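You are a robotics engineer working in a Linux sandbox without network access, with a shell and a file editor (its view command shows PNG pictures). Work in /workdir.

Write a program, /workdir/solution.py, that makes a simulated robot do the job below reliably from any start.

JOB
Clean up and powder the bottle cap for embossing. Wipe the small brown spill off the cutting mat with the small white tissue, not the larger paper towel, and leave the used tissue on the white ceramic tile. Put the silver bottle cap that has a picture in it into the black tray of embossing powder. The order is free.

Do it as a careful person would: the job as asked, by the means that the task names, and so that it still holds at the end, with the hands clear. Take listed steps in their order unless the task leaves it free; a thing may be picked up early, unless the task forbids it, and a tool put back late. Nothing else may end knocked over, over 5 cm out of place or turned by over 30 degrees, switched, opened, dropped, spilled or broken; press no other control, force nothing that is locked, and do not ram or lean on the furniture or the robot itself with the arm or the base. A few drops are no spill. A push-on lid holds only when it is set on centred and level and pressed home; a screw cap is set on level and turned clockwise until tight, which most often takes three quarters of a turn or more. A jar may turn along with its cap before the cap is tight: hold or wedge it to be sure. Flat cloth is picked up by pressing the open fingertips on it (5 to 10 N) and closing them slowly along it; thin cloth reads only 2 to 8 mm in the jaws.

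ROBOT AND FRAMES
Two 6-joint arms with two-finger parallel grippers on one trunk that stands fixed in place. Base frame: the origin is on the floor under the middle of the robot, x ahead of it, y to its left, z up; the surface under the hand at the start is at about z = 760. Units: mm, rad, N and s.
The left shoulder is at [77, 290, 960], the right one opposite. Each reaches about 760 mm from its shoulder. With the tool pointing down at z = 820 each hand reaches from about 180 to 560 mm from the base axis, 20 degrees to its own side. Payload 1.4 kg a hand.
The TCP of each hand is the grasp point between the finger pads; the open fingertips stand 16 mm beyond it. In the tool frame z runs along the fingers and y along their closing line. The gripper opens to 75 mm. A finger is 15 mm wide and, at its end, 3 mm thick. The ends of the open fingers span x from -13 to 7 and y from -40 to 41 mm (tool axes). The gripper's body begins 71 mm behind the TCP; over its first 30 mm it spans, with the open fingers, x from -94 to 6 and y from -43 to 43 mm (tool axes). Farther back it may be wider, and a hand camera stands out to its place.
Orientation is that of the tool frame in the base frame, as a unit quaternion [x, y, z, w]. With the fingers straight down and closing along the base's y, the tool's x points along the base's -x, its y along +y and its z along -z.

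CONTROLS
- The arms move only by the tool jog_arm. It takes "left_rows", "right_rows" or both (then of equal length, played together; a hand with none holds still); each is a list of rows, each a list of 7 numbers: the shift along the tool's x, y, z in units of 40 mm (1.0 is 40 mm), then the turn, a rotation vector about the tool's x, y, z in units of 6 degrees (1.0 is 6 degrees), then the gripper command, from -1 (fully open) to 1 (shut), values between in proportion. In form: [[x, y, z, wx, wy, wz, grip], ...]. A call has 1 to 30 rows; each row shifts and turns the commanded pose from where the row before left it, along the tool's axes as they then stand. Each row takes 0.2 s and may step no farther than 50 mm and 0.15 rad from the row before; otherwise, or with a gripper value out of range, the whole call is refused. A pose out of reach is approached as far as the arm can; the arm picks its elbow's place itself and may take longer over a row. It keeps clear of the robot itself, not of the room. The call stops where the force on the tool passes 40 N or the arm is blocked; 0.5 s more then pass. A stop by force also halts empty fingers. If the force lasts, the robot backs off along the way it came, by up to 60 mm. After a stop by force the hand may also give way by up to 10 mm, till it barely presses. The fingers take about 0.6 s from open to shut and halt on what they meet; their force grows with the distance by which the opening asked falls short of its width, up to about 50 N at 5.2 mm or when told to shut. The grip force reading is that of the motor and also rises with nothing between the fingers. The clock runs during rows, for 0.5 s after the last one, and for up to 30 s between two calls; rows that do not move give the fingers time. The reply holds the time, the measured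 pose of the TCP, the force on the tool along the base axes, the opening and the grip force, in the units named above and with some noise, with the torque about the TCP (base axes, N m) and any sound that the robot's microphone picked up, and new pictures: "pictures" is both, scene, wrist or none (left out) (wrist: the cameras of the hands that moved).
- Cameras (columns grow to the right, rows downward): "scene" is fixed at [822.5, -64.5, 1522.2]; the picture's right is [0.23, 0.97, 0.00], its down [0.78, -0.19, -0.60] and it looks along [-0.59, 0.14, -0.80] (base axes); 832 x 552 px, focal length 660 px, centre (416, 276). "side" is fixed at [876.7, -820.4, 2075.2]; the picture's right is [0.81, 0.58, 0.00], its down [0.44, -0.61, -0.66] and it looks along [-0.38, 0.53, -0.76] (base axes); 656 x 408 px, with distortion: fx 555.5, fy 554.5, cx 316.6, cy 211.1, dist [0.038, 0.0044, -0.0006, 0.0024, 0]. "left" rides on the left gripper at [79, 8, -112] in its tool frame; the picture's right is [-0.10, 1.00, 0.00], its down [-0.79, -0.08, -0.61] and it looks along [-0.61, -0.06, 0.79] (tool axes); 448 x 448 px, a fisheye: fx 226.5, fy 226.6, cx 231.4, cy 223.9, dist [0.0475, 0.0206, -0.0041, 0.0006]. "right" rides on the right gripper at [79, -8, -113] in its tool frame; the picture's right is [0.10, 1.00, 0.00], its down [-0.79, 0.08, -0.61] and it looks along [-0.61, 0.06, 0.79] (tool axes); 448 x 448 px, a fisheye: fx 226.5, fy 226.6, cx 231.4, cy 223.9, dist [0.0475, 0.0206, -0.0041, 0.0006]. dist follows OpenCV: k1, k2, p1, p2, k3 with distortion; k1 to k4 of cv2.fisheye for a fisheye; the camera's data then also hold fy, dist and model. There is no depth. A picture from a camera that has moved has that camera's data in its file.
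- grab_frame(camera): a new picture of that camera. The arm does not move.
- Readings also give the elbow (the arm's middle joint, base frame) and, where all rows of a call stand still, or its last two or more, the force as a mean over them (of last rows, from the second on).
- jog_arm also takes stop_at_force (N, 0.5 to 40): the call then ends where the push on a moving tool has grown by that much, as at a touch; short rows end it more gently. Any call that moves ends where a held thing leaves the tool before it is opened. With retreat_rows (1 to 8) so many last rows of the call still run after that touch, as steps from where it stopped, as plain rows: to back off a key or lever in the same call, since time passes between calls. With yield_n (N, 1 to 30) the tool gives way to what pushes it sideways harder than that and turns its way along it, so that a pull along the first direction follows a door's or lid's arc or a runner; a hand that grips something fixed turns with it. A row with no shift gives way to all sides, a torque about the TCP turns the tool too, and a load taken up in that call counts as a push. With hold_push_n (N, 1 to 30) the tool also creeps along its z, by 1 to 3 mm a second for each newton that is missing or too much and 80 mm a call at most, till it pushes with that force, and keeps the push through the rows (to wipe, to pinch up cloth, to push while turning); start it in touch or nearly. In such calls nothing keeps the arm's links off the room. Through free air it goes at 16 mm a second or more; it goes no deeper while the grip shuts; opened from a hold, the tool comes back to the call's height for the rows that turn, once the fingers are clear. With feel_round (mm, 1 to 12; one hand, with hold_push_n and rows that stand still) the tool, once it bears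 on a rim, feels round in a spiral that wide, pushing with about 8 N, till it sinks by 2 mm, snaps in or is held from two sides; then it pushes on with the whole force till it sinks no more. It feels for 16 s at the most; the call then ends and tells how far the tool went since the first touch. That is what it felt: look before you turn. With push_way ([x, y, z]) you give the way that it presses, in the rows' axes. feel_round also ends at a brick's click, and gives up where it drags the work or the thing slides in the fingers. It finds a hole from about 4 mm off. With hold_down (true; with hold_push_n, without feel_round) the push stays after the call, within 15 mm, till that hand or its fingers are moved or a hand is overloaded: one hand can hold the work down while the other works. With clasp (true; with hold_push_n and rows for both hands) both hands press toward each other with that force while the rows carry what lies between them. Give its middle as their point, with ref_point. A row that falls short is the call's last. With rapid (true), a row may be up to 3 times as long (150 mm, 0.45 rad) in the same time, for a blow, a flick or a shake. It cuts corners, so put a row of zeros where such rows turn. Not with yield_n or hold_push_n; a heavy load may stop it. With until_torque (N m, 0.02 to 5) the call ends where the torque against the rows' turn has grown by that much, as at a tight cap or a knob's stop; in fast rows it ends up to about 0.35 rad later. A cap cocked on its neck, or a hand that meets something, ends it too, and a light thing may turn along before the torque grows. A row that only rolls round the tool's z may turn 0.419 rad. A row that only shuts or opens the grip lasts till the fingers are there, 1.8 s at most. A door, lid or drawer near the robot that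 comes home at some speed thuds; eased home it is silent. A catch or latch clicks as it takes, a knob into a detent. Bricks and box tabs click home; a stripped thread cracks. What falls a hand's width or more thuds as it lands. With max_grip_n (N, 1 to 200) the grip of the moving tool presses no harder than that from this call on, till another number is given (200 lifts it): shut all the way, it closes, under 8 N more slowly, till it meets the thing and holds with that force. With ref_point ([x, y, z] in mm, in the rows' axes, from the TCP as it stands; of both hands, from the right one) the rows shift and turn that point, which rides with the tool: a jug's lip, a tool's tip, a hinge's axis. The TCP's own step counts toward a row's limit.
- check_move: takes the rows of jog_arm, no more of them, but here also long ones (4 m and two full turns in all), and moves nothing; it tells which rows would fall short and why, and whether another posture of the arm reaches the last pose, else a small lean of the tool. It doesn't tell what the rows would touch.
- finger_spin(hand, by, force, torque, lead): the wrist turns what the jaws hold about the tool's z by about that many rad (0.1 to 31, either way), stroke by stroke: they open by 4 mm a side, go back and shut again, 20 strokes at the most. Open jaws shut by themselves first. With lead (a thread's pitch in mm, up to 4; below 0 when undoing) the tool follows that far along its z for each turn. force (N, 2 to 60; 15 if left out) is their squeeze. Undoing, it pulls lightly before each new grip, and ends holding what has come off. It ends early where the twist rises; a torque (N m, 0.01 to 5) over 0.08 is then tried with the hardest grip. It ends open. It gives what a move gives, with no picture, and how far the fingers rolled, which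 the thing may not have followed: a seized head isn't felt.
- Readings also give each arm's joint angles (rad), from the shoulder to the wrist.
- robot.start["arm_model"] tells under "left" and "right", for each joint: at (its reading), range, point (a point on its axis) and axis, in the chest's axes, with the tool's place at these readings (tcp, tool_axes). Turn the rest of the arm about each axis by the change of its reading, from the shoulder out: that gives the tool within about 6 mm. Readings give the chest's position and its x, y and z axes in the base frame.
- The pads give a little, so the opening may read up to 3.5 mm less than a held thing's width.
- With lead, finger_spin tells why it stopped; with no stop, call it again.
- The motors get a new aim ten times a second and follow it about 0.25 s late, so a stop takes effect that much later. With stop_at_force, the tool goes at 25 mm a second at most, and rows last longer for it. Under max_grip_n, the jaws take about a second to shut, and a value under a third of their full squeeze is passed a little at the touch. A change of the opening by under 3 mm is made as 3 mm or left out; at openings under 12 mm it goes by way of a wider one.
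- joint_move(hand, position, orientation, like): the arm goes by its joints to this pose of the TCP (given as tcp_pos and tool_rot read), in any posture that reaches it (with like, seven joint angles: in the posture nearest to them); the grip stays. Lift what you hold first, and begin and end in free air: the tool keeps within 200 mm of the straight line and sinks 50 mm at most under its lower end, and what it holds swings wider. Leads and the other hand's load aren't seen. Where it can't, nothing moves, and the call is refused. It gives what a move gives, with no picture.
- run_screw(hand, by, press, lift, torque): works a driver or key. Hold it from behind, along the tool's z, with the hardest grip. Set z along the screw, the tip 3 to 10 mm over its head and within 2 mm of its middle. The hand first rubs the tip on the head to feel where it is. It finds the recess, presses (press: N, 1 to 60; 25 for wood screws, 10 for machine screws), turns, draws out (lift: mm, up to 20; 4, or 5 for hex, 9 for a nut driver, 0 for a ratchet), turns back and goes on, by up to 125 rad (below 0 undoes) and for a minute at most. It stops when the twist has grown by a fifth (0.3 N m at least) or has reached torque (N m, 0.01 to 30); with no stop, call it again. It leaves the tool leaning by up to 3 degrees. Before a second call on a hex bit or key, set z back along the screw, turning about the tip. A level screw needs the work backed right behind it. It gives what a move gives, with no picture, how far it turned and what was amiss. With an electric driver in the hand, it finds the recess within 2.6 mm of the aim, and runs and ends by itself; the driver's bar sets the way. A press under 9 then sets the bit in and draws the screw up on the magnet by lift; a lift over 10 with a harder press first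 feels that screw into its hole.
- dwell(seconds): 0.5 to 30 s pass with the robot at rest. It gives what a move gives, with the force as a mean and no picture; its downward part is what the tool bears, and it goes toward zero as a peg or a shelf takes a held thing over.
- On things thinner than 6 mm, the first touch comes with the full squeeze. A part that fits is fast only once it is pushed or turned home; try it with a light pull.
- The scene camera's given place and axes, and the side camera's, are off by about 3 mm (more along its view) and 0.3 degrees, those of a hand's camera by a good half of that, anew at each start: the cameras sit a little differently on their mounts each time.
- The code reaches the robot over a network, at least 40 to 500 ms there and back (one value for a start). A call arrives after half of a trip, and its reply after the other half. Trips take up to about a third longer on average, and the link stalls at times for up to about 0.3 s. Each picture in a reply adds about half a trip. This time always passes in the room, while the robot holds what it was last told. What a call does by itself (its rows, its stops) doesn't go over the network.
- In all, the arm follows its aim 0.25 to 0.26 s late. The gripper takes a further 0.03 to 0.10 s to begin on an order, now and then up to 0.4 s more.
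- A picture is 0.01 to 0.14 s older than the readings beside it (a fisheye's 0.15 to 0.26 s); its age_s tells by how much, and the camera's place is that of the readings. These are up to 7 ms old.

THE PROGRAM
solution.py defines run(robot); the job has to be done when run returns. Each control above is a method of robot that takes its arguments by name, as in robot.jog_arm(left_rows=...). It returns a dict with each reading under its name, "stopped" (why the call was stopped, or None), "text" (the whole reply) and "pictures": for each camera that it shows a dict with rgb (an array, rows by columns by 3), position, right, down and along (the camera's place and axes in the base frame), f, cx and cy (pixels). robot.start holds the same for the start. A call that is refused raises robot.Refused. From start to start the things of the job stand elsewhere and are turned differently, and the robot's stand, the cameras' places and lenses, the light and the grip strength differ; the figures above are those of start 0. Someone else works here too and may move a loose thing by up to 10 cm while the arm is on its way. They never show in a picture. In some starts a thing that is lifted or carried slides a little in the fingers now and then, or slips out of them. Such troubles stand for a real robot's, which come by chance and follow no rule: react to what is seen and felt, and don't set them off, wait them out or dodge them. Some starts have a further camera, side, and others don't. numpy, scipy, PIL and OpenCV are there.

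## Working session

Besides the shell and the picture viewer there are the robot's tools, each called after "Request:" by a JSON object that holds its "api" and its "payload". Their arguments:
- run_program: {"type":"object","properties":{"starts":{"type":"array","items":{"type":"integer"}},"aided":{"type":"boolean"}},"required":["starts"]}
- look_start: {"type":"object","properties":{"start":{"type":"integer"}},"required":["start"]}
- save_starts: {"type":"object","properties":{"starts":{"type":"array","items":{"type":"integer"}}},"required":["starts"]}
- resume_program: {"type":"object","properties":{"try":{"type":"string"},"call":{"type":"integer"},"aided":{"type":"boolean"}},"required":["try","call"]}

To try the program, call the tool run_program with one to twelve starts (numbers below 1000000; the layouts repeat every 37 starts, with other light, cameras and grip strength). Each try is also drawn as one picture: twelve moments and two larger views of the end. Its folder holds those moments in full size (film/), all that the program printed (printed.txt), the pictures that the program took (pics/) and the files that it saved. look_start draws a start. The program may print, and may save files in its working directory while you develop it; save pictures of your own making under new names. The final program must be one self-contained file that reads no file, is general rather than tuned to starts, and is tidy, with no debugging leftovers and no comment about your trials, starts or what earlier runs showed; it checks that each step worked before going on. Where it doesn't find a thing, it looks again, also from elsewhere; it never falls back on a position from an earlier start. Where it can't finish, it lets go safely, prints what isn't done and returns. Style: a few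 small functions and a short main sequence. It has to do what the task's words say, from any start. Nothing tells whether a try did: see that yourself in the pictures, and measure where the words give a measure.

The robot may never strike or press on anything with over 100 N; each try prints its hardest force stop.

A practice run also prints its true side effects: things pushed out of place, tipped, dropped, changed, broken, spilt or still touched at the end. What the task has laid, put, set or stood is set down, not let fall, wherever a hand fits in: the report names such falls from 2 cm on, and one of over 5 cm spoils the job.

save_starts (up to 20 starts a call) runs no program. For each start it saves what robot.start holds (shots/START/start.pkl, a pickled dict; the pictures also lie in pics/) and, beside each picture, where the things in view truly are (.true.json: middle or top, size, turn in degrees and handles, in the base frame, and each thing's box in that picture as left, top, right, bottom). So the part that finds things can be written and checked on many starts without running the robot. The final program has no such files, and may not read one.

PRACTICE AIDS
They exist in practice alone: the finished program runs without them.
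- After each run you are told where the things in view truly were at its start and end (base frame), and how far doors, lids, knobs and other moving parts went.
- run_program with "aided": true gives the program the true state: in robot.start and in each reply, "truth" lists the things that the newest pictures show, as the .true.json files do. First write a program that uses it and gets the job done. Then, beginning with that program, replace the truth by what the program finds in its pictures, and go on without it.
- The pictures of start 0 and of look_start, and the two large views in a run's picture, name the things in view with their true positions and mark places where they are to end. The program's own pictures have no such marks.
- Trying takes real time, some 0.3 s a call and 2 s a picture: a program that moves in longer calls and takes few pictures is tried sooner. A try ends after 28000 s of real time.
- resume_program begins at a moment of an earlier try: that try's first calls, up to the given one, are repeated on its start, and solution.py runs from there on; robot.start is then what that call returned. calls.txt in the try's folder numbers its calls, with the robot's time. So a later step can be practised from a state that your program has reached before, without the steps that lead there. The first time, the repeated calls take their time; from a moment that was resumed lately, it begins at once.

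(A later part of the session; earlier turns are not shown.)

Request:
{"api": "run_program", "payload": {"starts": [211,207,209,210,131,114,212,213,214,215,216,217]}}

```text
start 211: the program ran to its end; ended at 459 s after 229 calls; force stops 0; side effects: none; picture: runs/072_start211/film.png
truly, at the start (base frame, mm): small tissue middle [615.0, -139.0, 763.0], its own corners [[579.0, -129.0, 762.0], [596.0, -171.0, 762.0], [651.0, -149.0, 762.0], [635.0, -107.0, 762.0]], 100% lying open; ceramic tile top [350.0, -200.0, 767.0], turned -93.0 degrees; picture bottle cap middle [604.0, -70.0, 764.0], turned 116.0 degrees; powder tray middle [552.0, 197.0, 783.0], turned 96.0 degrees; ceramic tile middle [350.0, -200.0, 763.0], turned -90.0 degrees; circle punch middle [633.0, -293.0, 787.0], turned 78.0 degrees; punch lever middle [638.0, -322.0, 797.0], turned to -0.0 degrees (shut 0.0, open 14.0)
truly, at the end (base frame, mm): small tissue middle [350.0, -200.0, 770.0], its own corners [[343.0, -192.0, 767.0], [344.0, -204.0, 767.0], [358.0, -200.0, 767.0], [359.0, -194.0, 767.0]], 20% lying open; ceramic tile top [351.0, -200.0, 767.0], turned -93.0 degrees; picture bottle cap middle [550.0, 185.0, 774.0], turned 164.0 degrees; powder tray middle [552.0, 197.0, 783.0], turned 96.0 degrees
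truly, parts that move: punch lever turns from 0 (shut) to 14 (open) degrees: -0 at the start, -0 to -0 on the way, -0 at the end; tweezers leaf turns from 0 (shut) to 5 (open) degrees: -0 at the start, -0 to -0 on the way, -0 at the end; lighter safety switch slides from 0 (shut) to 5 (open) mm: 0 at the start, 0 to 0 on the way, 0 at the end; lighter trigger slides from 0 (shut) to 8 (open) mm: -0 at the start, -0 to -0 on the way, -0 at the end
Trying again: the cap is no longer where it was

start 207: the program ran to its end; ended at 296 s after 147 calls; force stops 0; side effects: none; picture: runs/072_start207/film.png
truly, at the start (base frame, mm): small tissue middle [565.0, -139.0, 763.0], its own corners [[529.0, -129.0, 762.0], [546.0, -171.0, 762.0], [601.0, -149.0, 762.0], [585.0, -107.0, 762.0]], 100% lying open; ceramic tile top [300.0, -200.0, 767.0], turned -93.0 degrees; picture bottle cap middle [544.0, -73.0, 764.0], turned -123.0 degrees; powder tray middle [510.0, 82.0, 783.0], turned -90.0 degrees; ceramic tile middle [300.0, -200.0, 763.0], turned -90.0 degrees
truly, at the end (base frame, mm): small tissue middle [305.0, -206.0, 769.0], its own corners [[291.0, -208.0, 767.0], [299.0, -228.0, 767.0], [324.0, -204.0, 767.0], [307.0, -197.0, 770.0]], 28% lying open; ceramic tile top [300.0, -200.0, 767.0], turned -93.0 degrees; picture bottle cap middle [525.0, 82.0, 774.0], turned -108.0 degrees; powder tray middle [510.0, 82.0, 783.0], turned -90.0 degrees
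truly, parts that move: tweezers leaf turns from 0 (shut) to 5 (open) degrees: -0 at the start, -0 to -0 on the way, -0 at the end; punch lever turns from 0 (shut) to 14 (open) degrees: -0 at the start, -0 to -0 on the way, -0 at the end; heat tool switch slides from 0 (shut) to 12 (open) mm: 0 at the start, 0 to 0 on the way, 0 at the end; lighter safety switch slides from 0 (shut) to 5 (open) mm: 0 at the start, 0 to 0 on the way, 0 at the end; lighter trigger slides from 0 (shut) to 8 (open) mm: -0 at the start, -0 to -0 on the way, -0 at the end

start 209: the program ran to its end; ended at 282 s after 161 calls; force stops 0; side effects: none; picture: runs/072_start209/film.png
truly, at the start (base frame, mm): small tissue middle [565.0, -89.0, 763.0], its own corners [[529.0, -79.0, 762.0], [546.0, -121.0, 762.0], [601.0, -99.0, 762.0], [585.0, -57.0, 762.0]], 100% lying open; ceramic tile top [300.0, -150.0, 767.0], turned -93.0 degrees; picture bottle cap middle [465.0, 45.0, 764.0], turned -114.0 degrees; powder tray middle [482.0, 238.0, 783.0], turned 96.0 degrees; ceramic tile middle [300.0, -150.0, 763.0], turned -90.0 degrees; circle punch middle [583.0, -243.0, 787.0], turned 78.0 degrees; punch lever middle [588.0, -272.0, 797.0], turned to -0.0 degrees (shut 0.0, open 14.0); ink pad lid middle [662.0, -48.0, 775.0], turned 59.0 degrees; blank bottle cap middle [637.0, -272.0, 776.0], turned -90.0 degrees; teaspoon middle [502.0, 420.0, 768.0], turned 0.0 degrees; embossing ink pad middle [662.0, -48.0, 768.0], turned 59.0 degrees; tweezers middle [478.0, -458.0, 764.0], turned 0.0 degrees; tweezers leaf middle [480.0, -464.0, 764.0], turned to -0.0 degrees (shut 0.0, open 5.0)
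truly, at the end (base frame, mm): small tissue middle [300.0, -145.0, 769.0], its own corners [[277.0, -147.0, 767.0], [296.0, -165.0, 767.0], [322.0, -139.0, 767.0], [306.0, -133.0, 773.0]], 38% lying open; ceramic tile top [300.0, -150.0, 767.0], turned -93.0 degrees; picture bottle cap middle [476.0, 230.0, 774.0], turned -72.0 degrees; powder tray middle [482.0, 238.0, 783.0], turned 96.0 degrees
truly, parts that move: punch lever turns from 0 (shut) to 14 (open) degrees: -0 at the start, -0 to -0 on the way, -0 at the end; tweezers leaf turns from 0 (shut) to 5 (open) degrees: -0 at the start, -0 to -0 on the way, -0 at the end; heat tool switch slides from 0 (shut) to 12 (open) mm: 0 at the start, 0 to 0 on the way, 0 at the end; lighter safety switch slides from 0 (shut) to 5 (open) mm: 0 at the start, 0 to 0 on the way, 0 at the end; lighter trigger slides from 0 (shut) to 8 (open) mm: -0 at the start, -0 to -0 on the way, -0 at the end
Trying again: the cap is no longer where it was

start 210: the program ran to its end; ended at 317 s after 140 calls; force stops 0; side effects: none; picture: runs/072_start210/film.png
truly, at the start (base frame, mm): small tissue middle [615.0, -39.0, 763.0], its own corners [[579.0, -29.0, 762.0], [596.0, -71.0, 762.0], [651.0, -49.0, 762.0], [635.0, -7.0, 762.0]], 100% lying open; ceramic tile top [350.0, -100.0, 767.0], turned -93.0 degrees; picture bottle cap middle [583.0, 15.0, 764.0], turned -45.0 degrees; powder tray middle [542.0, 156.0, 783.0], turned 137.0 degrees; ceramic tile middle [350.0, -100.0, 763.0], turned -90.0 degrees; circle punch middle [633.0, -193.0, 787.0], turned 78.0 degrees; punch lever middle [639.0, -222.0, 797.0], turned to -0.0 degrees (shut 0.0, open 14.0)
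truly, at the end (base frame, mm): small tissue middle [348.0, -106.0, 769.0], its own corners [[331.0, -107.0, 772.0], [352.0, -115.0, 768.0], [365.0, -105.0, 767.0], [345.0, -89.0, 767.0]], 30% lying open; ceramic tile top [350.0, -100.0, 767.0], turned -93.0 degrees; picture bottle cap middle [535.0, 145.0, 774.0], turned -32.0 degrees; powder tray middle [540.0, 158.0, 783.0], turned 137.0 degrees
truly, parts that move: punch lever turns from 0 (shut) to 14 (open) degrees: -0 at the start, -0 to -0 on the way, -0 at the end; tweezers leaf turns from 0 (shut) to 5 (open) degrees: -0 at the start, -0 to -0 on the way, -0 at the end; heat tool switch slides from 0 (shut) to 12 (open) mm: 0 at the start, 0 to 0 on the way, 0 at the end; lighter safety switch slides from 0 (shut) to 5 (open) mm: 0 at the start, 0 to 0 on the way, 0 at the end; lighter trigger slides from 0 (shut) to 8 (open) mm: -0 at the start, -0 to -0 on the way, -0 at the end

start 131: the program ran to its end; ended at 349 s after 172 calls; force stops 0; side effects: none; picture: runs/072_start131/film.png
truly, at the start (base frame, mm): small tissue middle [615.0, -89.0, 763.0], its own corners [[579.0, -79.0, 762.0], [596.0, -121.0, 762.0], [651.0, -99.0, 762.0], [635.0, -57.0, 762.0]], 100% lying open; ceramic tile top [350.0, -150.0, 767.0], turned -93.0 degrees; picture bottle cap middle [588.0, 39.0, 764.0], turned 96.0 degrees; powder tray middle [529.0, 246.0, 783.0], turned 50.0 degrees; ceramic tile middle [350.0, -150.0, 763.0], turned -90.0 degrees; punch lever middle [638.0, -272.0, 797.0], turned to -0.0 degrees (shut 0.0, open 14.0); circle punch middle [633.0, -243.0, 787.0], turned 78.0 degrees; tweezers middle [528.0, -458.0, 764.0], turned 0.0 degrees
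truly, at the end (base frame, mm): small tissue middle [345.0, -144.0, 769.0], its own corners [[328.0, -143.0, 767.0], [340.0, -155.0, 767.0], [364.0, -151.0, 767.0], [344.0, -130.0, 767.0]], 26% lying open; ceramic tile top [350.0, -150.0, 767.0], turned -93.0 degrees; picture bottle cap middle [527.0, 243.0, 774.0], turned -149.0 degrees; powder tray middle [529.0, 246.0, 783.0], turned 50.0 degrees
truly, parts that move: punch lever turns from 0 (shut) to 14 (open) degrees: -0 at the start, -0 to -0 on the way, -0 at the end; tweezers leaf turns from 0 (shut) to 5 (open) degrees: -0 at the start, -0 to -0 on the way, -0 at the end; heat tool switch slides from 0 (shut) to 12 (open) mm: 0 at the start, 0 to 0 on the way, 0 at the end; lighter safety switch slides from 0 (shut) to 5 (open) mm: 0 at the start, 0 to 0 on the way, 0 at the end; lighter trigger slides from 0 (shut) to 8 (open) mm: -0 at the start, -0 to -0 on the way, -0 at the end
Trying again: the cap is not in the fingers

start 114: the program ran to its end; ended at 274 s after 154 calls; force stops 0; side effects: none; picture: runs/072_start114/film.png
truly, at the start (base frame, mm): small tissue middle [565.0, -39.0, 763.0], its own corners [[529.0, -29.0, 762.0], [546.0, -71.0, 762.0], [601.0, -49.0, 762.0], [585.0, -7.0, 762.0]], 100% lying open; ceramic tile top [300.0, -100.0, 767.0], turned -93.0 degrees; picture bottle cap middle [569.0, 52.0, 764.0], turned 103.0 degrees; powder tray middle [494.0, 290.0, 783.0], turned 6.0 degrees; ceramic tile middle [300.0, -100.0, 763.0], turned -90.0 degrees; punch lever middle [589.0, -222.0, 797.0], turned to -0.0 degrees (shut 0.0, open 14.0); circle punch middle [583.0, -193.0, 787.0], turned 78.0 degrees; teaspoon middle [502.0, 470.0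, 768.0], turned 0.0 degrees
truly, at the end (base frame, mm): small tissue middle [305.0, -97.0, 769.0], its own corners [[294.0, -105.0, 767.0], [315.0, -120.0, 767.0], [319.0, -83.0, 767.0], [296.0, -83.0, 769.0]], 37% lying open; ceramic tile top [300.0, -100.0, 767.0], turned -93.0 degrees; picture bottle cap middle [479.0, 277.0, 774.0], turned 132.0 degrees; powder tray middle [494.0, 290.0, 783.0], turned 6.0 degrees; tea light middle [460.0, -620.0, 772.0], turned -90.0 degrees
truly, parts that move: punch lever turns from 0 (shut) to 14 (open) degrees: -0 at the start, -0 to -0 on the way, -0 at the end; tweezers leaf turns from 0 (shut) to 5 (open) degrees: -0 at the start, -0 to -0 on the way, -0 at the end; heat tool switch slides from 0 (shut) to 12 (open) mm: 0 at the start, 0 to 0 on the way, 0 at the end; lighter safety switch slides from 0 (shut) to 5 (open) mm: 0 at the start, 0 to 0 on the way, 0 at the end; lighter trigger slides from 0 (shut) to 8 (open) mm: -0 at the start, -0 to -0 on the way, -0 at the end

start 212: the program ran to its end; ended at 359 s after 185 calls; force stops 0; side effects: none; picture: runs/072_start212/film.png
truly, at the start (base frame, mm): small tissue middle [615.0, -89.0, 763.0], its own corners [[579.0, -79.0, 762.0], [596.0, -121.0, 762.0], [651.0, -99.0, 762.0], [635.0, -57.0, 762.0]], 100% lying open; ceramic tile top [350.0, -150.0, 767.0], turned -93.0 degrees; picture bottle cap middle [626.0, -45.0, 764.0], turned 173.0 degrees; powder tray middle [524.0, 200.0, 783.0], turned 175.0 degrees; ceramic tile middle [350.0, -150.0, 763.0], turned -90.0 degrees
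truly, at the end (base frame, mm): small tissue middle [349.0, -154.0, 769.0], its own corners [[332.0, -150.0, 772.0], [344.0, -168.0, 767.0], [369.0, -148.0, 767.0], [344.0, -147.0, 769.0]], 26% lying open; ceramic tile top [350.0, -150.0, 767.0], turned -93.0 degrees; picture bottle cap middle [518.0, 190.0, 774.0], turned -169.0 degrees; powder tray middle [524.0, 200.0, 783.0], turned 175.0 degrees
truly, parts that move: tweezers leaf turns from 0 (shut) to 5 (open) degrees: -0 at the start, -0 to -0 on the way, -0 at the end; punch lever turns from 0 (shut) to 14 (open) degrees: -0 at the start, -0 to -0 on the way, -0 at the end; heat tool switch slides from 0 (shut) to 12 (open) mm: 0 at the start, 0 to 0 on the way, 0 at the end; lighter safety switch slides from 0 (shut) to 5 (open) mm: 0 at the start, 0 to 0 on the way, 0 at the end; lighter trigger slides from 0 (shut) to 8 (open) mm: -0 at the start, -0 to -0 on the way, -0 at the end

start 213: the program ran to its end; ended at 278 s after 146 calls; force stops 0; side effects: none; picture: runs/072_start213/film.png
truly, at the start (base frame, mm): small tissue middle [565.0, -89.0, 763.0], its own corners [[529.0, -79.0, 762.0], [546.0, -121.0, 762.0], [601.0, -99.0, 762.0], [585.0, -57.0, 762.0]], 100% lying open; ceramic tile top [300.0, -150.0, 767.0], turned -93.0 degrees; picture bottle cap middle [507.0, 18.0, 764.0], turned -83.0 degrees; powder tray middle [473.0, 198.0, 783.0], turned -164.0 degrees; ceramic tile middle [300.0, -150.0, 763.0], turned -90.0 degrees; circle punch middle [583.0, -243.0, 787.0], turned 78.0 degrees; punch lever middle [588.0, -272.0, 797.0], turned to -0.0 degrees (shut 0.0, open 14.0)
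truly, at the end (base frame, mm): small tissue middle [313.0, -153.0, 772.0], its own corners [[298.0, -146.0, 767.0], [306.0, -167.0, 769.0], [326.0, -162.0, 778.0], [322.0, -139.0, 769.0]], 33% lying open; ceramic tile top [300.0, -150.0, 767.0], turned -93.0 degrees; picture bottle cap middle [470.0, 189.0, 774.0], turned -63.0 degrees; powder tray middle [473.0, 198.0, 783.0], turned -164.0 degrees
truly, parts that move: punch lever turns from 0 (shut) to 14 (open) degrees: -0 at the start, -0 to -0 on the way, -0 at the end; tweezers leaf turns from 0 (shut) to 5 (open) degrees: -0 at the start, -0 to -0 on the way, -0 at the end; heat tool switch slides from 0 (shut) to 12 (open) mm: 0 at the start, 0 to 0 on the way, 0 at the end; lighter safety switch slides from 0 (shut) to 5 (open) mm: 0 at the start, 0 to 0 on the way, 0 at the end; lighter trigger slides from 0 (shut) to 8 (open) mm: -0 at the start, -0 to -0 on the way, -0 at the end

start 214: the program ran to its end; ended at 298 s after 154 calls; force stops 0; side effects: none; picture: runs/072_start214/film.png
truly, at the start (base frame, mm): small tissue middle [565.0, -89.0, 763.0], its own corners [[529.0, -79.0, 762.0], [546.0, -121.0, 762.0], [601.0, -99.0, 762.0], [585.0, -57.0, 762.0]], 100% lying open; ceramic tile top [300.0, -150.0, 767.0], turned -93.0 degrees; picture bottle cap middle [568.0, -38.0, 764.0], turned 29.0 degrees; powder tray middle [476.0, 124.0, 783.0], turned 9.0 degrees; ceramic tile middle [300.0, -150.0, 763.0], turned -90.0 degrees; circle punch middle [583.0, -243.0, 787.0], turned 78.0 degrees; punch lever middle [588.0, -272.0, 797.0], turned to -0.0 degrees (shut 0.0, open 14.0); blank bottle cap middle [637.0, -272.0, 776.0], turned -90.0 degrees;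 ink pad lid middle [662.0, -48.0, 775.0], turned 59.0 degrees; tweezers middle [478.0, -458.0, 764.0], turned 0.0 degrees; embossing ink pad middle [662.0, -48.0, 768.0], turned 59.0 degrees; tweezers leaf middle [480.0, -464.0, 764.0], turned to -0.0 degrees (shut 0.0, open 5.0)
truly, at the end (base frame, mm): small tissue middle [301.0, -142.0, 768.0], its own corners [[283.0, -130.0, 767.0], [292.0, -156.0, 767.0], [318.0, -142.0, 767.0], [303.0, -135.0, 767.0]], 30% lying open; ceramic tile top [300.0, -150.0, 767.0], turned -93.0 degrees; picture bottle cap middle [473.0, 118.0, 774.0], turned 50.0 degrees; powder tray middle [476.0, 124.0, 783.0], turned 9.0 degrees
truly, parts that move: punch lever turns from 0 (shut) to 14 (open) degrees: -0 at the start, -0 to -0 on the way, -0 at the end; tweezers leaf turns from 0 (shut) to 5 (open) degrees: -0 at the start, -0 to -0 on the way, -0 at the end; heat tool switch slides from 0 (shut) to 12 (open) mm: 0 at the start, 0 to 0 on the way, 0 at the end; lighter safety switch slides from 0 (shut) to 5 (open) mm: 0 at the start, 0 to 0 on the way, 0 at the end; lighter trigger slides from 0 (shut) to 8 (open) mm: -0 at the start, -0 to -0 on the way, -0 at the end

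start 215: the program ran to its end; ended at 368 s after 197 calls; force stops 0; side effects: none; picture: runs/072_start215/film.png
truly, at the start (base frame, mm): small tissue middle [615.0, -139.0, 763.0], its own corners [[579.0, -129.0, 762.0], [596.0, -171.0, 762.0], [651.0, -149.0, 762.0], [635.0, -107.0, 762.0]], 100% lying open; ceramic tile top [350.0, -200.0, 767.0], turned -93.0 degrees; picture bottle cap middle [620.0, -84.0, 764.0], turned 24.0 degrees; powder tray middle [529.0, 77.0, 783.0], turned 74.0 degrees; ceramic tile middle [350.0, -200.0, 763.0], turned -90.0 degrees; circle punch middle [633.0, -293.0, 787.0], turned 78.0 degrees; punch lever middle [638.0, -322.0, 797.0], turned to -0.0 degrees (shut 0.0, open 14.0)
truly, at the end (base frame, mm): small tissue middle [353.0, -203.0, 769.0], its own corners [[338.0, -196.0, 767.0], [337.0, -205.0, 767.0], [370.0, -214.0, 767.0], [358.0, -201.0, 767.0]], 23% lying open; ceramic tile top [351.0, -200.0, 767.0], turned -93.0 degrees; picture bottle cap middle [530.0, 65.0, 774.0], turned 51.0 degrees; powder tray middle [527.0, 78.0, 783.0], turned 74.0 degrees
truly, parts that move: punch lever turns from 0 (shut) to 14 (open) degrees: -0 at the start, -0 to -0 on the way, -0 at the end; tweezers leaf turns from 0 (shut) to 5 (open) degrees: -0 at the start, -0 to -0 on the way, -0 at the end; lighter safety switch slides from 0 (shut) to 5 (open) mm: 0 at the start, 0 to 0 on the way, 0 at the end; lighter trigger slides from 0 (shut) to 8 (open) mm: -0 at the start, -0 to -0 on the way, -0 at the end
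Trying again: the cap is not in the fingers

start 216: the program ran to its end; ended at 293 s after 145 calls; force stops 0; side effects: none; picture: runs/072_start216/film.png
truly, at the start (base frame, mm): small tissue middle [565.0, -89.0, 763.0], its own corners [[529.0, -79.0, 762.0], [546.0, -121.0, 762.0], [601.0, -99.0, 762.0], [585.0, -57.0, 762.0]], 100% lying open; ceramic tile top [300.0, -150.0, 767.0], turned -93.0 degrees; picture bottle cap middle [532.0, -38.0, 764.0], turned -117.0 degrees; powder tray middle [514.0, 139.0, 783.0], turned -3.0 degrees; ceramic tile middle [300.0, -150.0, 763.0], turned -90.0 degrees; punch lever middle [588.0, -272.0, 797.0], turned to -0.0 degrees (shut 0.0, open 14.0); circle punch middle [583.0, -243.0, 787.0], turned 78.0 degrees; tweezers middle [478.0, -458.0, 764.0], turned 0.0 degrees; blank bottle cap middle [637.0, -272.0, 776.0], turned -90.0 degrees; tweezers leaf middle [480.0, -464.0, 764.0], turned to -0.0 degrees (shut 0.0, open 5.0); teaspoon middle [502.0, 420.0, 768.0], turned 0.0 degrees; ink pad lid middle [662.0, -48.0, 775.0], turned 59.0 degrees; embossing ink pad middle [662.0, -48.0, 768.0], turned 59.0 degrees
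truly, at the end (base frame, mm): small tissue middle [306.0, -158.0, 769.0], its own corners [[287.0, -152.0, 774.0], [302.0, -175.0, 767.0], [324.0, -150.0, 767.0], [303.0, -155.0, 767.0]], 27% lying open; ceramic tile top [300.0, -150.0, 767.0], turned -93.0 degrees; picture bottle cap middle [501.0, 131.0, 774.0], turned -98.0 degrees; powder tray middle [514.0, 139.0, 783.0], turned -3.0 degrees
truly, parts that move: punch lever turns from 0 (shut) to 14 (open) degrees: -0 at the start, -0 to -0 on the way, -0 at the end; tweezers leaf turns from 0 (shut) to 5 (open) degrees: -0 at the start, -0 to -0 on the way, -0 at the end; heat tool switch slides from 0 (shut) to 12 (open) mm: 0 at the start, 0 to 0 on the way, 0 at the end; lighter safety switch slides from 0 (shut) to 5 (open) mm: 0 at the start, 0 to 0 on the way, 0 at the end; lighter trigger slides from 0 (shut) to 8 (open) mm: -0 at the start, -0 to -0 on the way, -0 at the end

start 217: the program ran to its end; ended at 358 s after 217 calls; force stops 0; side effects: none; picture: runs/072_start217/film.png
truly, at the start (base frame, mm): small tissue middle [565.0, -39.0, 763.0], its own corners [[529.0, -29.0, 762.0], [546.0, -71.0, 762.0], [601.0, -49.0, 762.0], [585.0, -7.0, 762.0]], 100% lying open; ceramic tile top [300.0, -100.0, 767.0], turned -93.0 degrees; picture bottle cap middle [457.0, 64.0, 764.0], turned 23.0 degrees; powder tray middle [490.0, 258.0, 783.0], turned 86.0 degrees; ceramic tile middle [300.0, -100.0, 763.0], turned -90.0 degrees; punch lever middle [588.0, -222.0, 797.0], turned to -0.0 degrees (shut 0.0, open 14.0); circle punch middle [583.0, -193.0, 787.0], turned 78.0 degrees; tweezers middle [478.0, -408.0, 764.0], turned 0.0 degrees; tweezers leaf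 middle [480.0, -414.0, 764.0], turned to -0.0 degrees (shut 0.0, open 5.0); blank bottle cap middle [637.0, -222.0, 776.0], turned -90.0 degrees; ink pad lid middle [662.0, 2.0, 775.0], turned 59.0 degrees; embossing ink pad middle [662.0, 2.0, 768.0], turned 59.0 degrees; wooden block middle [670.0, -236.0, 768.0], turned -12.0 degrees
truly, at the end (base frame, mm): small tissue middle [321.0, -98.0, 769.0], its own corners [[313.0, -86.0, 768.0], [303.0, -97.0, 767.0], [325.0, -119.0, 767.0], [332.0, -87.0, 767.0]], 33% lying open; ceramic tile top [302.0, -100.0, 767.0], turned -93.0 degrees; picture bottle cap middle [487.0, 249.0, 774.0], turned 48.0 degrees; powder tray middle [490.0, 258.0, 783.0], turned 86.0 degrees
truly, parts that move: punch lever turns from 0 (shut) to 14 (open) degrees: -0 at the start, -0 to -0 on the way, -0 at the end; tweezers leaf turns from 0 (shut) to 5 (open) degrees: -0 at the start, -0 to -0 on the way, -0 at the end; heat tool switch slides from 0 (shut) to 12 (open) mm: 0 at the start, 0 to 0 on the way, 0 at the end; lighter safety switch slides from 0 (shut) to 5 (open) mm: 0 at the start, 0 to 0 on the way, 0 at the end; lighter trigger slides from 0 (shut) to 8 (open) mm: -0 at the start, -0 to -0 on the way, -0 at the end
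```

```bash
cd /workdir/runs; for s in 210 215; do echo == $s; sed -n '/^target cap/,$p' 072_start$s/log.txt | grep -v "swing\|approach" | cut -c1-150 | head -48; done
```

```text
== 210
target cap [588.  18. 762.] lead 2.4 lean 34 offset [0. 0. 0.]
    l powder_ca/pick      t=270 at [586.   18.6 762.2] [-27.6  34.3   0.1] off - F [-2.4  2.5  5.5] gap 31.2 6.8 
    l powder_ca/pick      t=272 at [586.2  18.7 762.2] [-27.6  34.3   0.1] off - F [-3.8  2.   5.6] gap 30.9 15.1 
    l powder_ca/pick      t=274 at [586.1  18.2 762.2] [-27.7  34.3   0. ] off - F [-1.1  1.4  5.6] gap 31.2 7.3 
    l powder_ca/pick      t=275 at [583.7  20.6 763.9] [-27.7  33.6   0.1] off - F [ 2.  -1.6 -0.9] gap 31.2 7.6 
    l pick/rise           t=278 at [577.4  25.7 828.9] [-27.8  30.3   0.1] off [ -6.3   5.1 -13.1] F [-2.4  1.1 -2.9] gap 31.2 7.6 
    l pick/rise           t=279 at [581.9  22.  841. ] [-27.8  33.7   0.1] off [-1.9  1.4 -1. ] F [-1.   0.2 -0.5] gap 31.2 7.6 
    l put/travel          t=282 at [492.1  30.6 842.9] [ 5.5 20.1 -0.5] off [ 2.4 -2.8  0.9] F [10.8 -7.1  1. ] gap 31.2 7.8 
#29 l powder_ca/put       look at [492.1  30.6 842.9] [ 5.5 20.1 -0.5] match 0.79 0.00 err [ 8.8 15.6 -6. ] [-0.5  3.6  0.9]
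tray [-3.1  2.8  0. ]
    l put/set_down        t=284 at [491.   31.7 818.5] [-16.1  20.3   0.6] off [-1.1  1.1  3. ] F [ 2.3 -1.7 -0.7] gap 31.2 7.4 
    l put/set_down        t=286 at [504.7  71.3 810.2] [-16.7  19.6  -0.2] off [-3.7 -1.3 -5.3] F [ 5.6 -4.8 -0.7] gap 31.2 7.5 
    l put/set_down        t=287 at [506.   73.2 811.7] [-16.5  19.5   0. ] off [-2.4  0.6 -3.8] F [-1.  -0.1 -2.6] gap 31.2 7.3 
    l put/set_down        t=289 at [509.   72.  815.5] [-16.6  20.3  -0.2] off [ 0.6 -0.6  0. ] F [-1.6  0.4 -1.2] gap 31.2 7.6 
    l put/set_down        t=291 at [525.9 113.8 816.6] [-16.8  20.1  -0.2] off [ 1.2 -0.8  1.1] F [ 5.8 -4.1 -2.3] gap 31.2 7.2 
    l put/set_down        t=293 at [539.9 157.6 817.4] [-16.7  19.8   0.1] off [-1.   1.   1.9] F [ 6.3 -1.  -0.1] gap 31.2 7.7 
    l put/set_down        t=294 at [546.  155.3 808.5] [-16.7  21.9  -0. ] off [ 5.1 -1.2 14. ] F [ 2.4 -2.2  2.3] gap 31.2 6.8 
    l put/set_down        t=296 at [541.5 156.8 794.9] [-16.5  19.5  -0.1] off [0.6 0.3 0.4] F [-10.    2.4   0.2] gap 31.2 7.3 
    l put/set_down        t=297 at [541.8 156.4 785.5] [-16.5  20.1   0. ] off [ 0.9 -0.1  3. ] F [ 0.5 -1.8  2.2] gap 31.2 7.2 
    l put/set_down        t=299 at [541.2 155.2 774.9] [-16.7  20.3  -0. ] off [ 0.2 -1.4  0.4] F [-3.2  0.3  2.5] gap 31.2 7.0 
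    l put/set_down        t=302 at [541.5 155.8 774.8] [-16.6  20.3  -0.1] off - F [-0.4 -0.4  2.6] gap 48.2 0.0 
    l put/set_down        t=304 at [534.8 159.1 799.8] [-16.6  18.1  -0.1] off [ -6.1   2.5 -18.2] F [ 0.4 -0.9 -2.2] gap 48.2 0.0 
    l put/set_down        t=305 at [541.3 156.  815.9] [-16.6  20.4   0.1] off [ 0.4 -0.5 -2.1] F [ 9.  -3.5  0.4] gap 48.2 0.1 
    l travel/rise         t=307 at [539.4 156.7 838.7] [-16.7  20.1  -0.1] off [-1.9  0.7 -3.3] F [ 0.1  0.1 -2.2] gap 48.2 0.1 
    l locate/travel       t=308 at [516.9 163.5 886.7] [-16.7  21.   -0.1] off [ 4.7 -1.6  4.7] F [ 6.9 -2.8  0.8] gap 48.2 0.1 
#30 l powder_ca/locate    look at [516.9 163.5 886.7] [-16.7  21.   -0.1] match 0.79 0.00 err [ 8.8 15.6 -6. ] [-0.5  3.6  0.9]
tray [-2.7 14.3  0. ]
found tray [538.2 170.8 786. ]
red True
== 215
target cap [622. -90. 762.] lead -0.7 lean 35 offset [0. 0. 0.]
    r powder_ca/pick      t=228 at [622.6 -88.9 764.1] [20.5 35.3  0.3] off - F [-1.1  0.1  4.3] gap 31.4 6.5 
    r powder_ca/pick      t=229 at [622.6 -88.9 764.1] [20.5 35.3  0.3] off - F [-0.1  1.   4.4] gap 31.2 14.1 
    r powder_ca/pick      t=230 at [622.7 -88.8 764.1] [20.5 35.3  0.3] off - F [-0.8  0.5  4.3] gap 31.4 6.2 
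    r powder_ca/pick      t=232 at [617.5 -91.3 765.5] [20.4 33.7  0.3] off - F [ 1.5  1.8 -0.4] gap 29.4 5.0 
    r pick/rise           t=234 at [610.6 -93.3 828.4] [20.6 31.2  0.1] off [ -6.9  -2.  -13.6] F [ 8.5  2.9 -1.7] gap 28.1 4.0 
    r pick/rise           t=236 at [616.2 -92.2 843.2] [20.3 33.6  0.2] off [-1.3 -0.9  1.2] F [12.1  4.4  0.5] gap 28.1 3.9 
    r put/travel          t=238 at [607.9 -59.  855.5] [61.  42.3 -1.1] off [ 2.4  1.6 13.5] F [0.8 0.8 0.1] gap 28.1 3.3 
    r put/travel          t=239 at [605.3 -60.8 844.4] [61.3 41.3  0.2] off [-0.1 -0.2  2.4] F [-11.7  -3.   -0.1] gap 28.1 3.6 
#30 r powder_ca/put       look at [605.3 -60.8 844.4] [61.3 41.3  0.2] match 0.76 0.00 err [ -2.9 -13.4  -4.1] [0.2 2.1 1.1]
tray None
    r put/travel          t=246 at [604.7 -59.6 869.9] [61.4 42.4  0.8] off [ -0.8   1.  -12.1] F [-2.9 -1.  -0.8] gap 0.0 0.1 
TROUBLE Trying again: the cap is not in the fingers
    l locate/travel       t=261 at [500.5  87.2 886.1] [-25.9  20.5   0.7] off [2.6 1.6 4.1] F [1.9 0.1 0.2] gap 75.0 0.1 
#31 l powder_ca/locate    look at [500.5  87.2 886.1] [-25.9  20.5   0.7] match -1.00 -1.00 err [0. 0. 0.] [0. 0. 0.] tip [ 3.9 -1.3 16.9] 0.95 0.94
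tray [1.  0.9 0. ]
found tray [525.8  73.3 786. ]
red False
    r locate/travel       t=277 at [579.5 -72.1 888.4] [24.  28.8 -0.7] off [ 2.3 -0.4  6.4] F [-12.4  -6.3  -2.6] gap 0.0 0.1 
#33 r pick/locate         look at [580.6 -74.2 889.7] [23.7 28.9 -0.5] match 0.71 0.00 err [ -1.8 -15.5  -2.7] [0.4 2.1 0.8]
found cap [595.7 -57.6 764. ]
PLAN right 15 [595.7 -57.6 764. ]
target cap [595.7 -56.6 762. ] lead 1.3 lean 33 offset [0. 0. 0.]
    r powder_ca/pick      t=307 at [594.8 -55.9 763.4] [39.7 33.4  0.2] off - F [-0.3 -0.6  5.1] gap 31.7 6.4 
    r powder_ca/pick      t=308 at [594.6 -55.6 763.4] [39.8 33.4  0.1] off - F [-3.2 -0.9  5.9] gap 31.5 14.4 
    r powder_ca/pick      t=310 at [594.8 -55.8 763.4] [39.7 33.4  0.2] off - F [-2.6 -1.6  5.4] gap 31.7 7.0 
    r powder_ca/pick      t=311 at [589.6 -60.3 765.1] [39.7 31.6  0.5] off - F [ 4.   2.3 -2.2] gap 31.7 6.6 
    r pick/rise           t=313 at [583.7 -60.4 828.3] [39.8 29.4  1.1] off [ -5.9  -0.2 -13.7] F [ 7.3  3.1 -1.6] gap 31.5 6.0 
    r put/travel          t=315 at [607.  -59.  846.4] [60.8 41.7 -0.2] off [0.4 1.  4.4] F [-3.7 -0.3 -1.4] gap 31.5 5.7 
#37 r powder_ca/put       look at [607.  -59.  846.4] [60.8 41.7 -0.2] match 0.68 0.00 err [ -0.8 -16.7  -3.8] [0.1 2.  0.7]
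tray None
    r put/travel          t=316 at [604.9 -59.5 877.2] [61.5 43.8  0.4] off [-1.7  0.5 -4.8] F [ 1.7  1.2 -3.3] gap 31.5 6.0 
#38 r powder_ca/put       look at [604.9 -59.5 877.2] [61.5 43.8  0.4] match 0.68 0.00 err [ -0.8 -16.7  -3.8] [0.1 2.  0.7]
tray [ 9.9 -9.8  0. ]
    r put/set_down        t=319 at [611.2 -62.9 833. ] [37.5 34.  -0.7] off [ 6.3 -3.4 17.5] F [-15.3  -7.3  -0.8] gap 31.5 6.0 
    r put/set_down        t=320 at [607.4 -60.  822.6] [37.4 32.8 -0.2] off [ 2.5 -0.5  7.1] F [-5.6 -3.3  0. ] gap 31.5 5.7 
    r put/set_down        t=321 at [606.7 -59.7 819.4] [37.  32.4 -0. ] off [ 1.8 -0.2  3.9] F [-1.2 -1.1  1.8] gap 31.5 6.1 
    r put/set_down        t=322 at [604.6 -59.9 814.5] [37.2 32.   0.3] off [-0.3 -0.4 -1. ] F [2.6 0.5 1.6] gap 31.5 6.5 
    r put/set_down        t=324 at [584.1 -23.8 805.5] [37.3 31.6 -0.6] off [  2.3  -5.3 -10. ] F [11.5  5.4  0.2] gap 31.5 6.1 
    r put/set_down        t=324 at [580.2 -16.6 808.3] [37.7 32.   0.1] off [-1.7  1.9 -7.2] F [ 6.6  4.1 -0.2] gap 31.5 5.8 
    r put/set_down        t=325 at [577.8 -18.4 809.4] [37.5 31.3  0.2] off [-4.1  0.1 -6.1] F [ 2.1  0.6 -1.5] gap 31.5 5.9 
    r put/set_down        t=326 at [579.6 -17.2 814.7] [37.6 32.4  0.2] off [-2.2  1.3 -0.8] F [ 8.7  4.3 -0.7] gap 31.5 5.8 
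    r put/set_down        t=328 at [559.1  22.3 820.3] [37.8 33.1  0.3] off [ 0.2 -0.2  4.8] F [-2.2 -1.6 -1.3] gap 31.5 5.9 
    r put/set_down        t=329 at [561.9  24.  829. ] [36.9 33.6 -0.2] off [ 3.1  1.5 13.5] F [-4.6 -3.9  0.9] gap 31.5 6.0 
    r put/set_down        t=330 at [560.8  23.8 823. ] [37.2 32.7 -0. ] off [1.9 1.3 7.5] F [6.2 3.7 1.6] gap 31.5 6.0 
    r put/set_down        t=331 at [559.3  21.3 816.1] [37.1 32.  -0. ] off [ 0.5 -1.2  0.6] F [-11.2  -7.1  -0.3] gap 31.5 5.9 
    r put/set_down        t=333 at [534.7  65.  814. ] [38.  32.1  0.2] off [-1.   1.5 -1.5] F [-5.4 -5.4 -0.1] gap 31.5 6.4 
    r put/set_down        t=334 at [535.7  63.5 793.9] [37.2 32.4 -0.2] off [-0.   0.  -0.6] F [4.9 3.5 0.8] gap 31.5 6.1 
```

```bash
cd /workdir/runs; for d in 072_start*; do echo -n "${d:9}: "; grep -h "^target\|^RES\|^cream\|TROUBLE" $d/log.txt | sed 's/\[[^]]*762. *\]//; s/offset \[0. 0. 0.\]//; s/target //; s/TROUBLE Trying again://; s/cream None//' | tr '\n' '|' | sed 's/  */ /g'; echo; done
```

```text
114: |tissue lead -0.7 lean 26 |RES 13 681 1.33|RES 16 143 0.27|cream [ 0.9 30.6]|cream [8.8 0.7]|cream [7.9 0.8]|cap lead 2.1 lean 25 |
131: |tissue lead -0.4 lean 32 |RES 13 657 1.35|RES 16 138 0.31|cream [-2.3 8.5]|cream [-1.8 7.7]|cap lead 2.3 lean 30 | the cap is not in the fingers|cap lead 3.8 lean 21 |
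207: |tissue lead 1.5 lean 22 |RES 13 682 1.32|RES 16 150 0.36|cream [ 4.7 -7.2]|cream [ 4.9 -8.6]|cap lead 2.9 lean 21 |
209: |tissue lead 1.0 lean 22 |RES 13 726 1.41|RES 16 181 0.34|cream [0.6 5.2]|cream [1. 5.1]| the cap is no longer where it was|cap lead 1.7 lean 21 |
210: |tissue lead -1.8 lean 40 |RES 14 676 1.34|RES 17 203 0.35|cream [ 0.5 -3.6]|cream [-0.2 -4.5]|cap lead 2.4 lean 34 |
211: |tissue lead -0.9 lean 29 |RES 13 674 1.34|RES 16 93 0.28|cream [23.2 -9.5]|cream [ 2.2 34.1]|cream [ 9.3 32.3]|cream [2.9 1.1]|cream [ 2.1 -0.2]|cap lead 1.8 lean 32 | the cap is no longer where it was|cap lead 3.6 lean 20 |
212: |tissue lead 1.5 lean 33 |RES 13 712 1.34|RES 16 157 0.30|cream [-1.7 -2.4]|cream [-1.2 -3.8]|cap lead 2.9 lean 39 |cap lead 1.5 lean 21 |
213: |tissue lead 2.4 lean 22 |RES 13 672 1.27|RES 16 156 0.30|cream [30.5 -2.6]|cream [18.8 -2.9]|cream [17.2 -2. ]|cap lead 1.3 lean 21 |
214: |tissue lead 1.2 lean 21 |RES 13 716 1.36|RES 16 170 0.42|cream [0.1 8.5]|cream [-0.4 8.5]|cap lead 1.7 lean 27 |
215: |tissue lead 0.0 lean 28 |RES 13 720 1.37|RES 16 170 0.28|cream [32.7 -9.7]|cream [ 6.4 -1.7]|cream [ 6.4 -2.5]|cap lead -0.7 lean 35 | the cap is not in the fingers|cap lead 1.3 lean 33 |
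216: |tissue lead 0.1 lean 21 |RES 13 699 1.31|RES 16 167 0.34|cream [ 5.7 -10.2]|cream [ 5.9 -9.2]|cap lead 1.2 lean 30 |
217: |tissue lead 1.2 lean 26 |RES 13 681 1.24|RES 16 165 0.28|cream [36.3 -2.9]|cream [24. -0.9]|cream [23.8 -1.2]|cream [24. -0.2]|cream [25.2 0.4]|cream [25.9 1.4]|cream [24. -0.1]|cream [24.4 -0.3]|cream [22.6 -0.2]|cap lead 2.5 lean 21 |
```

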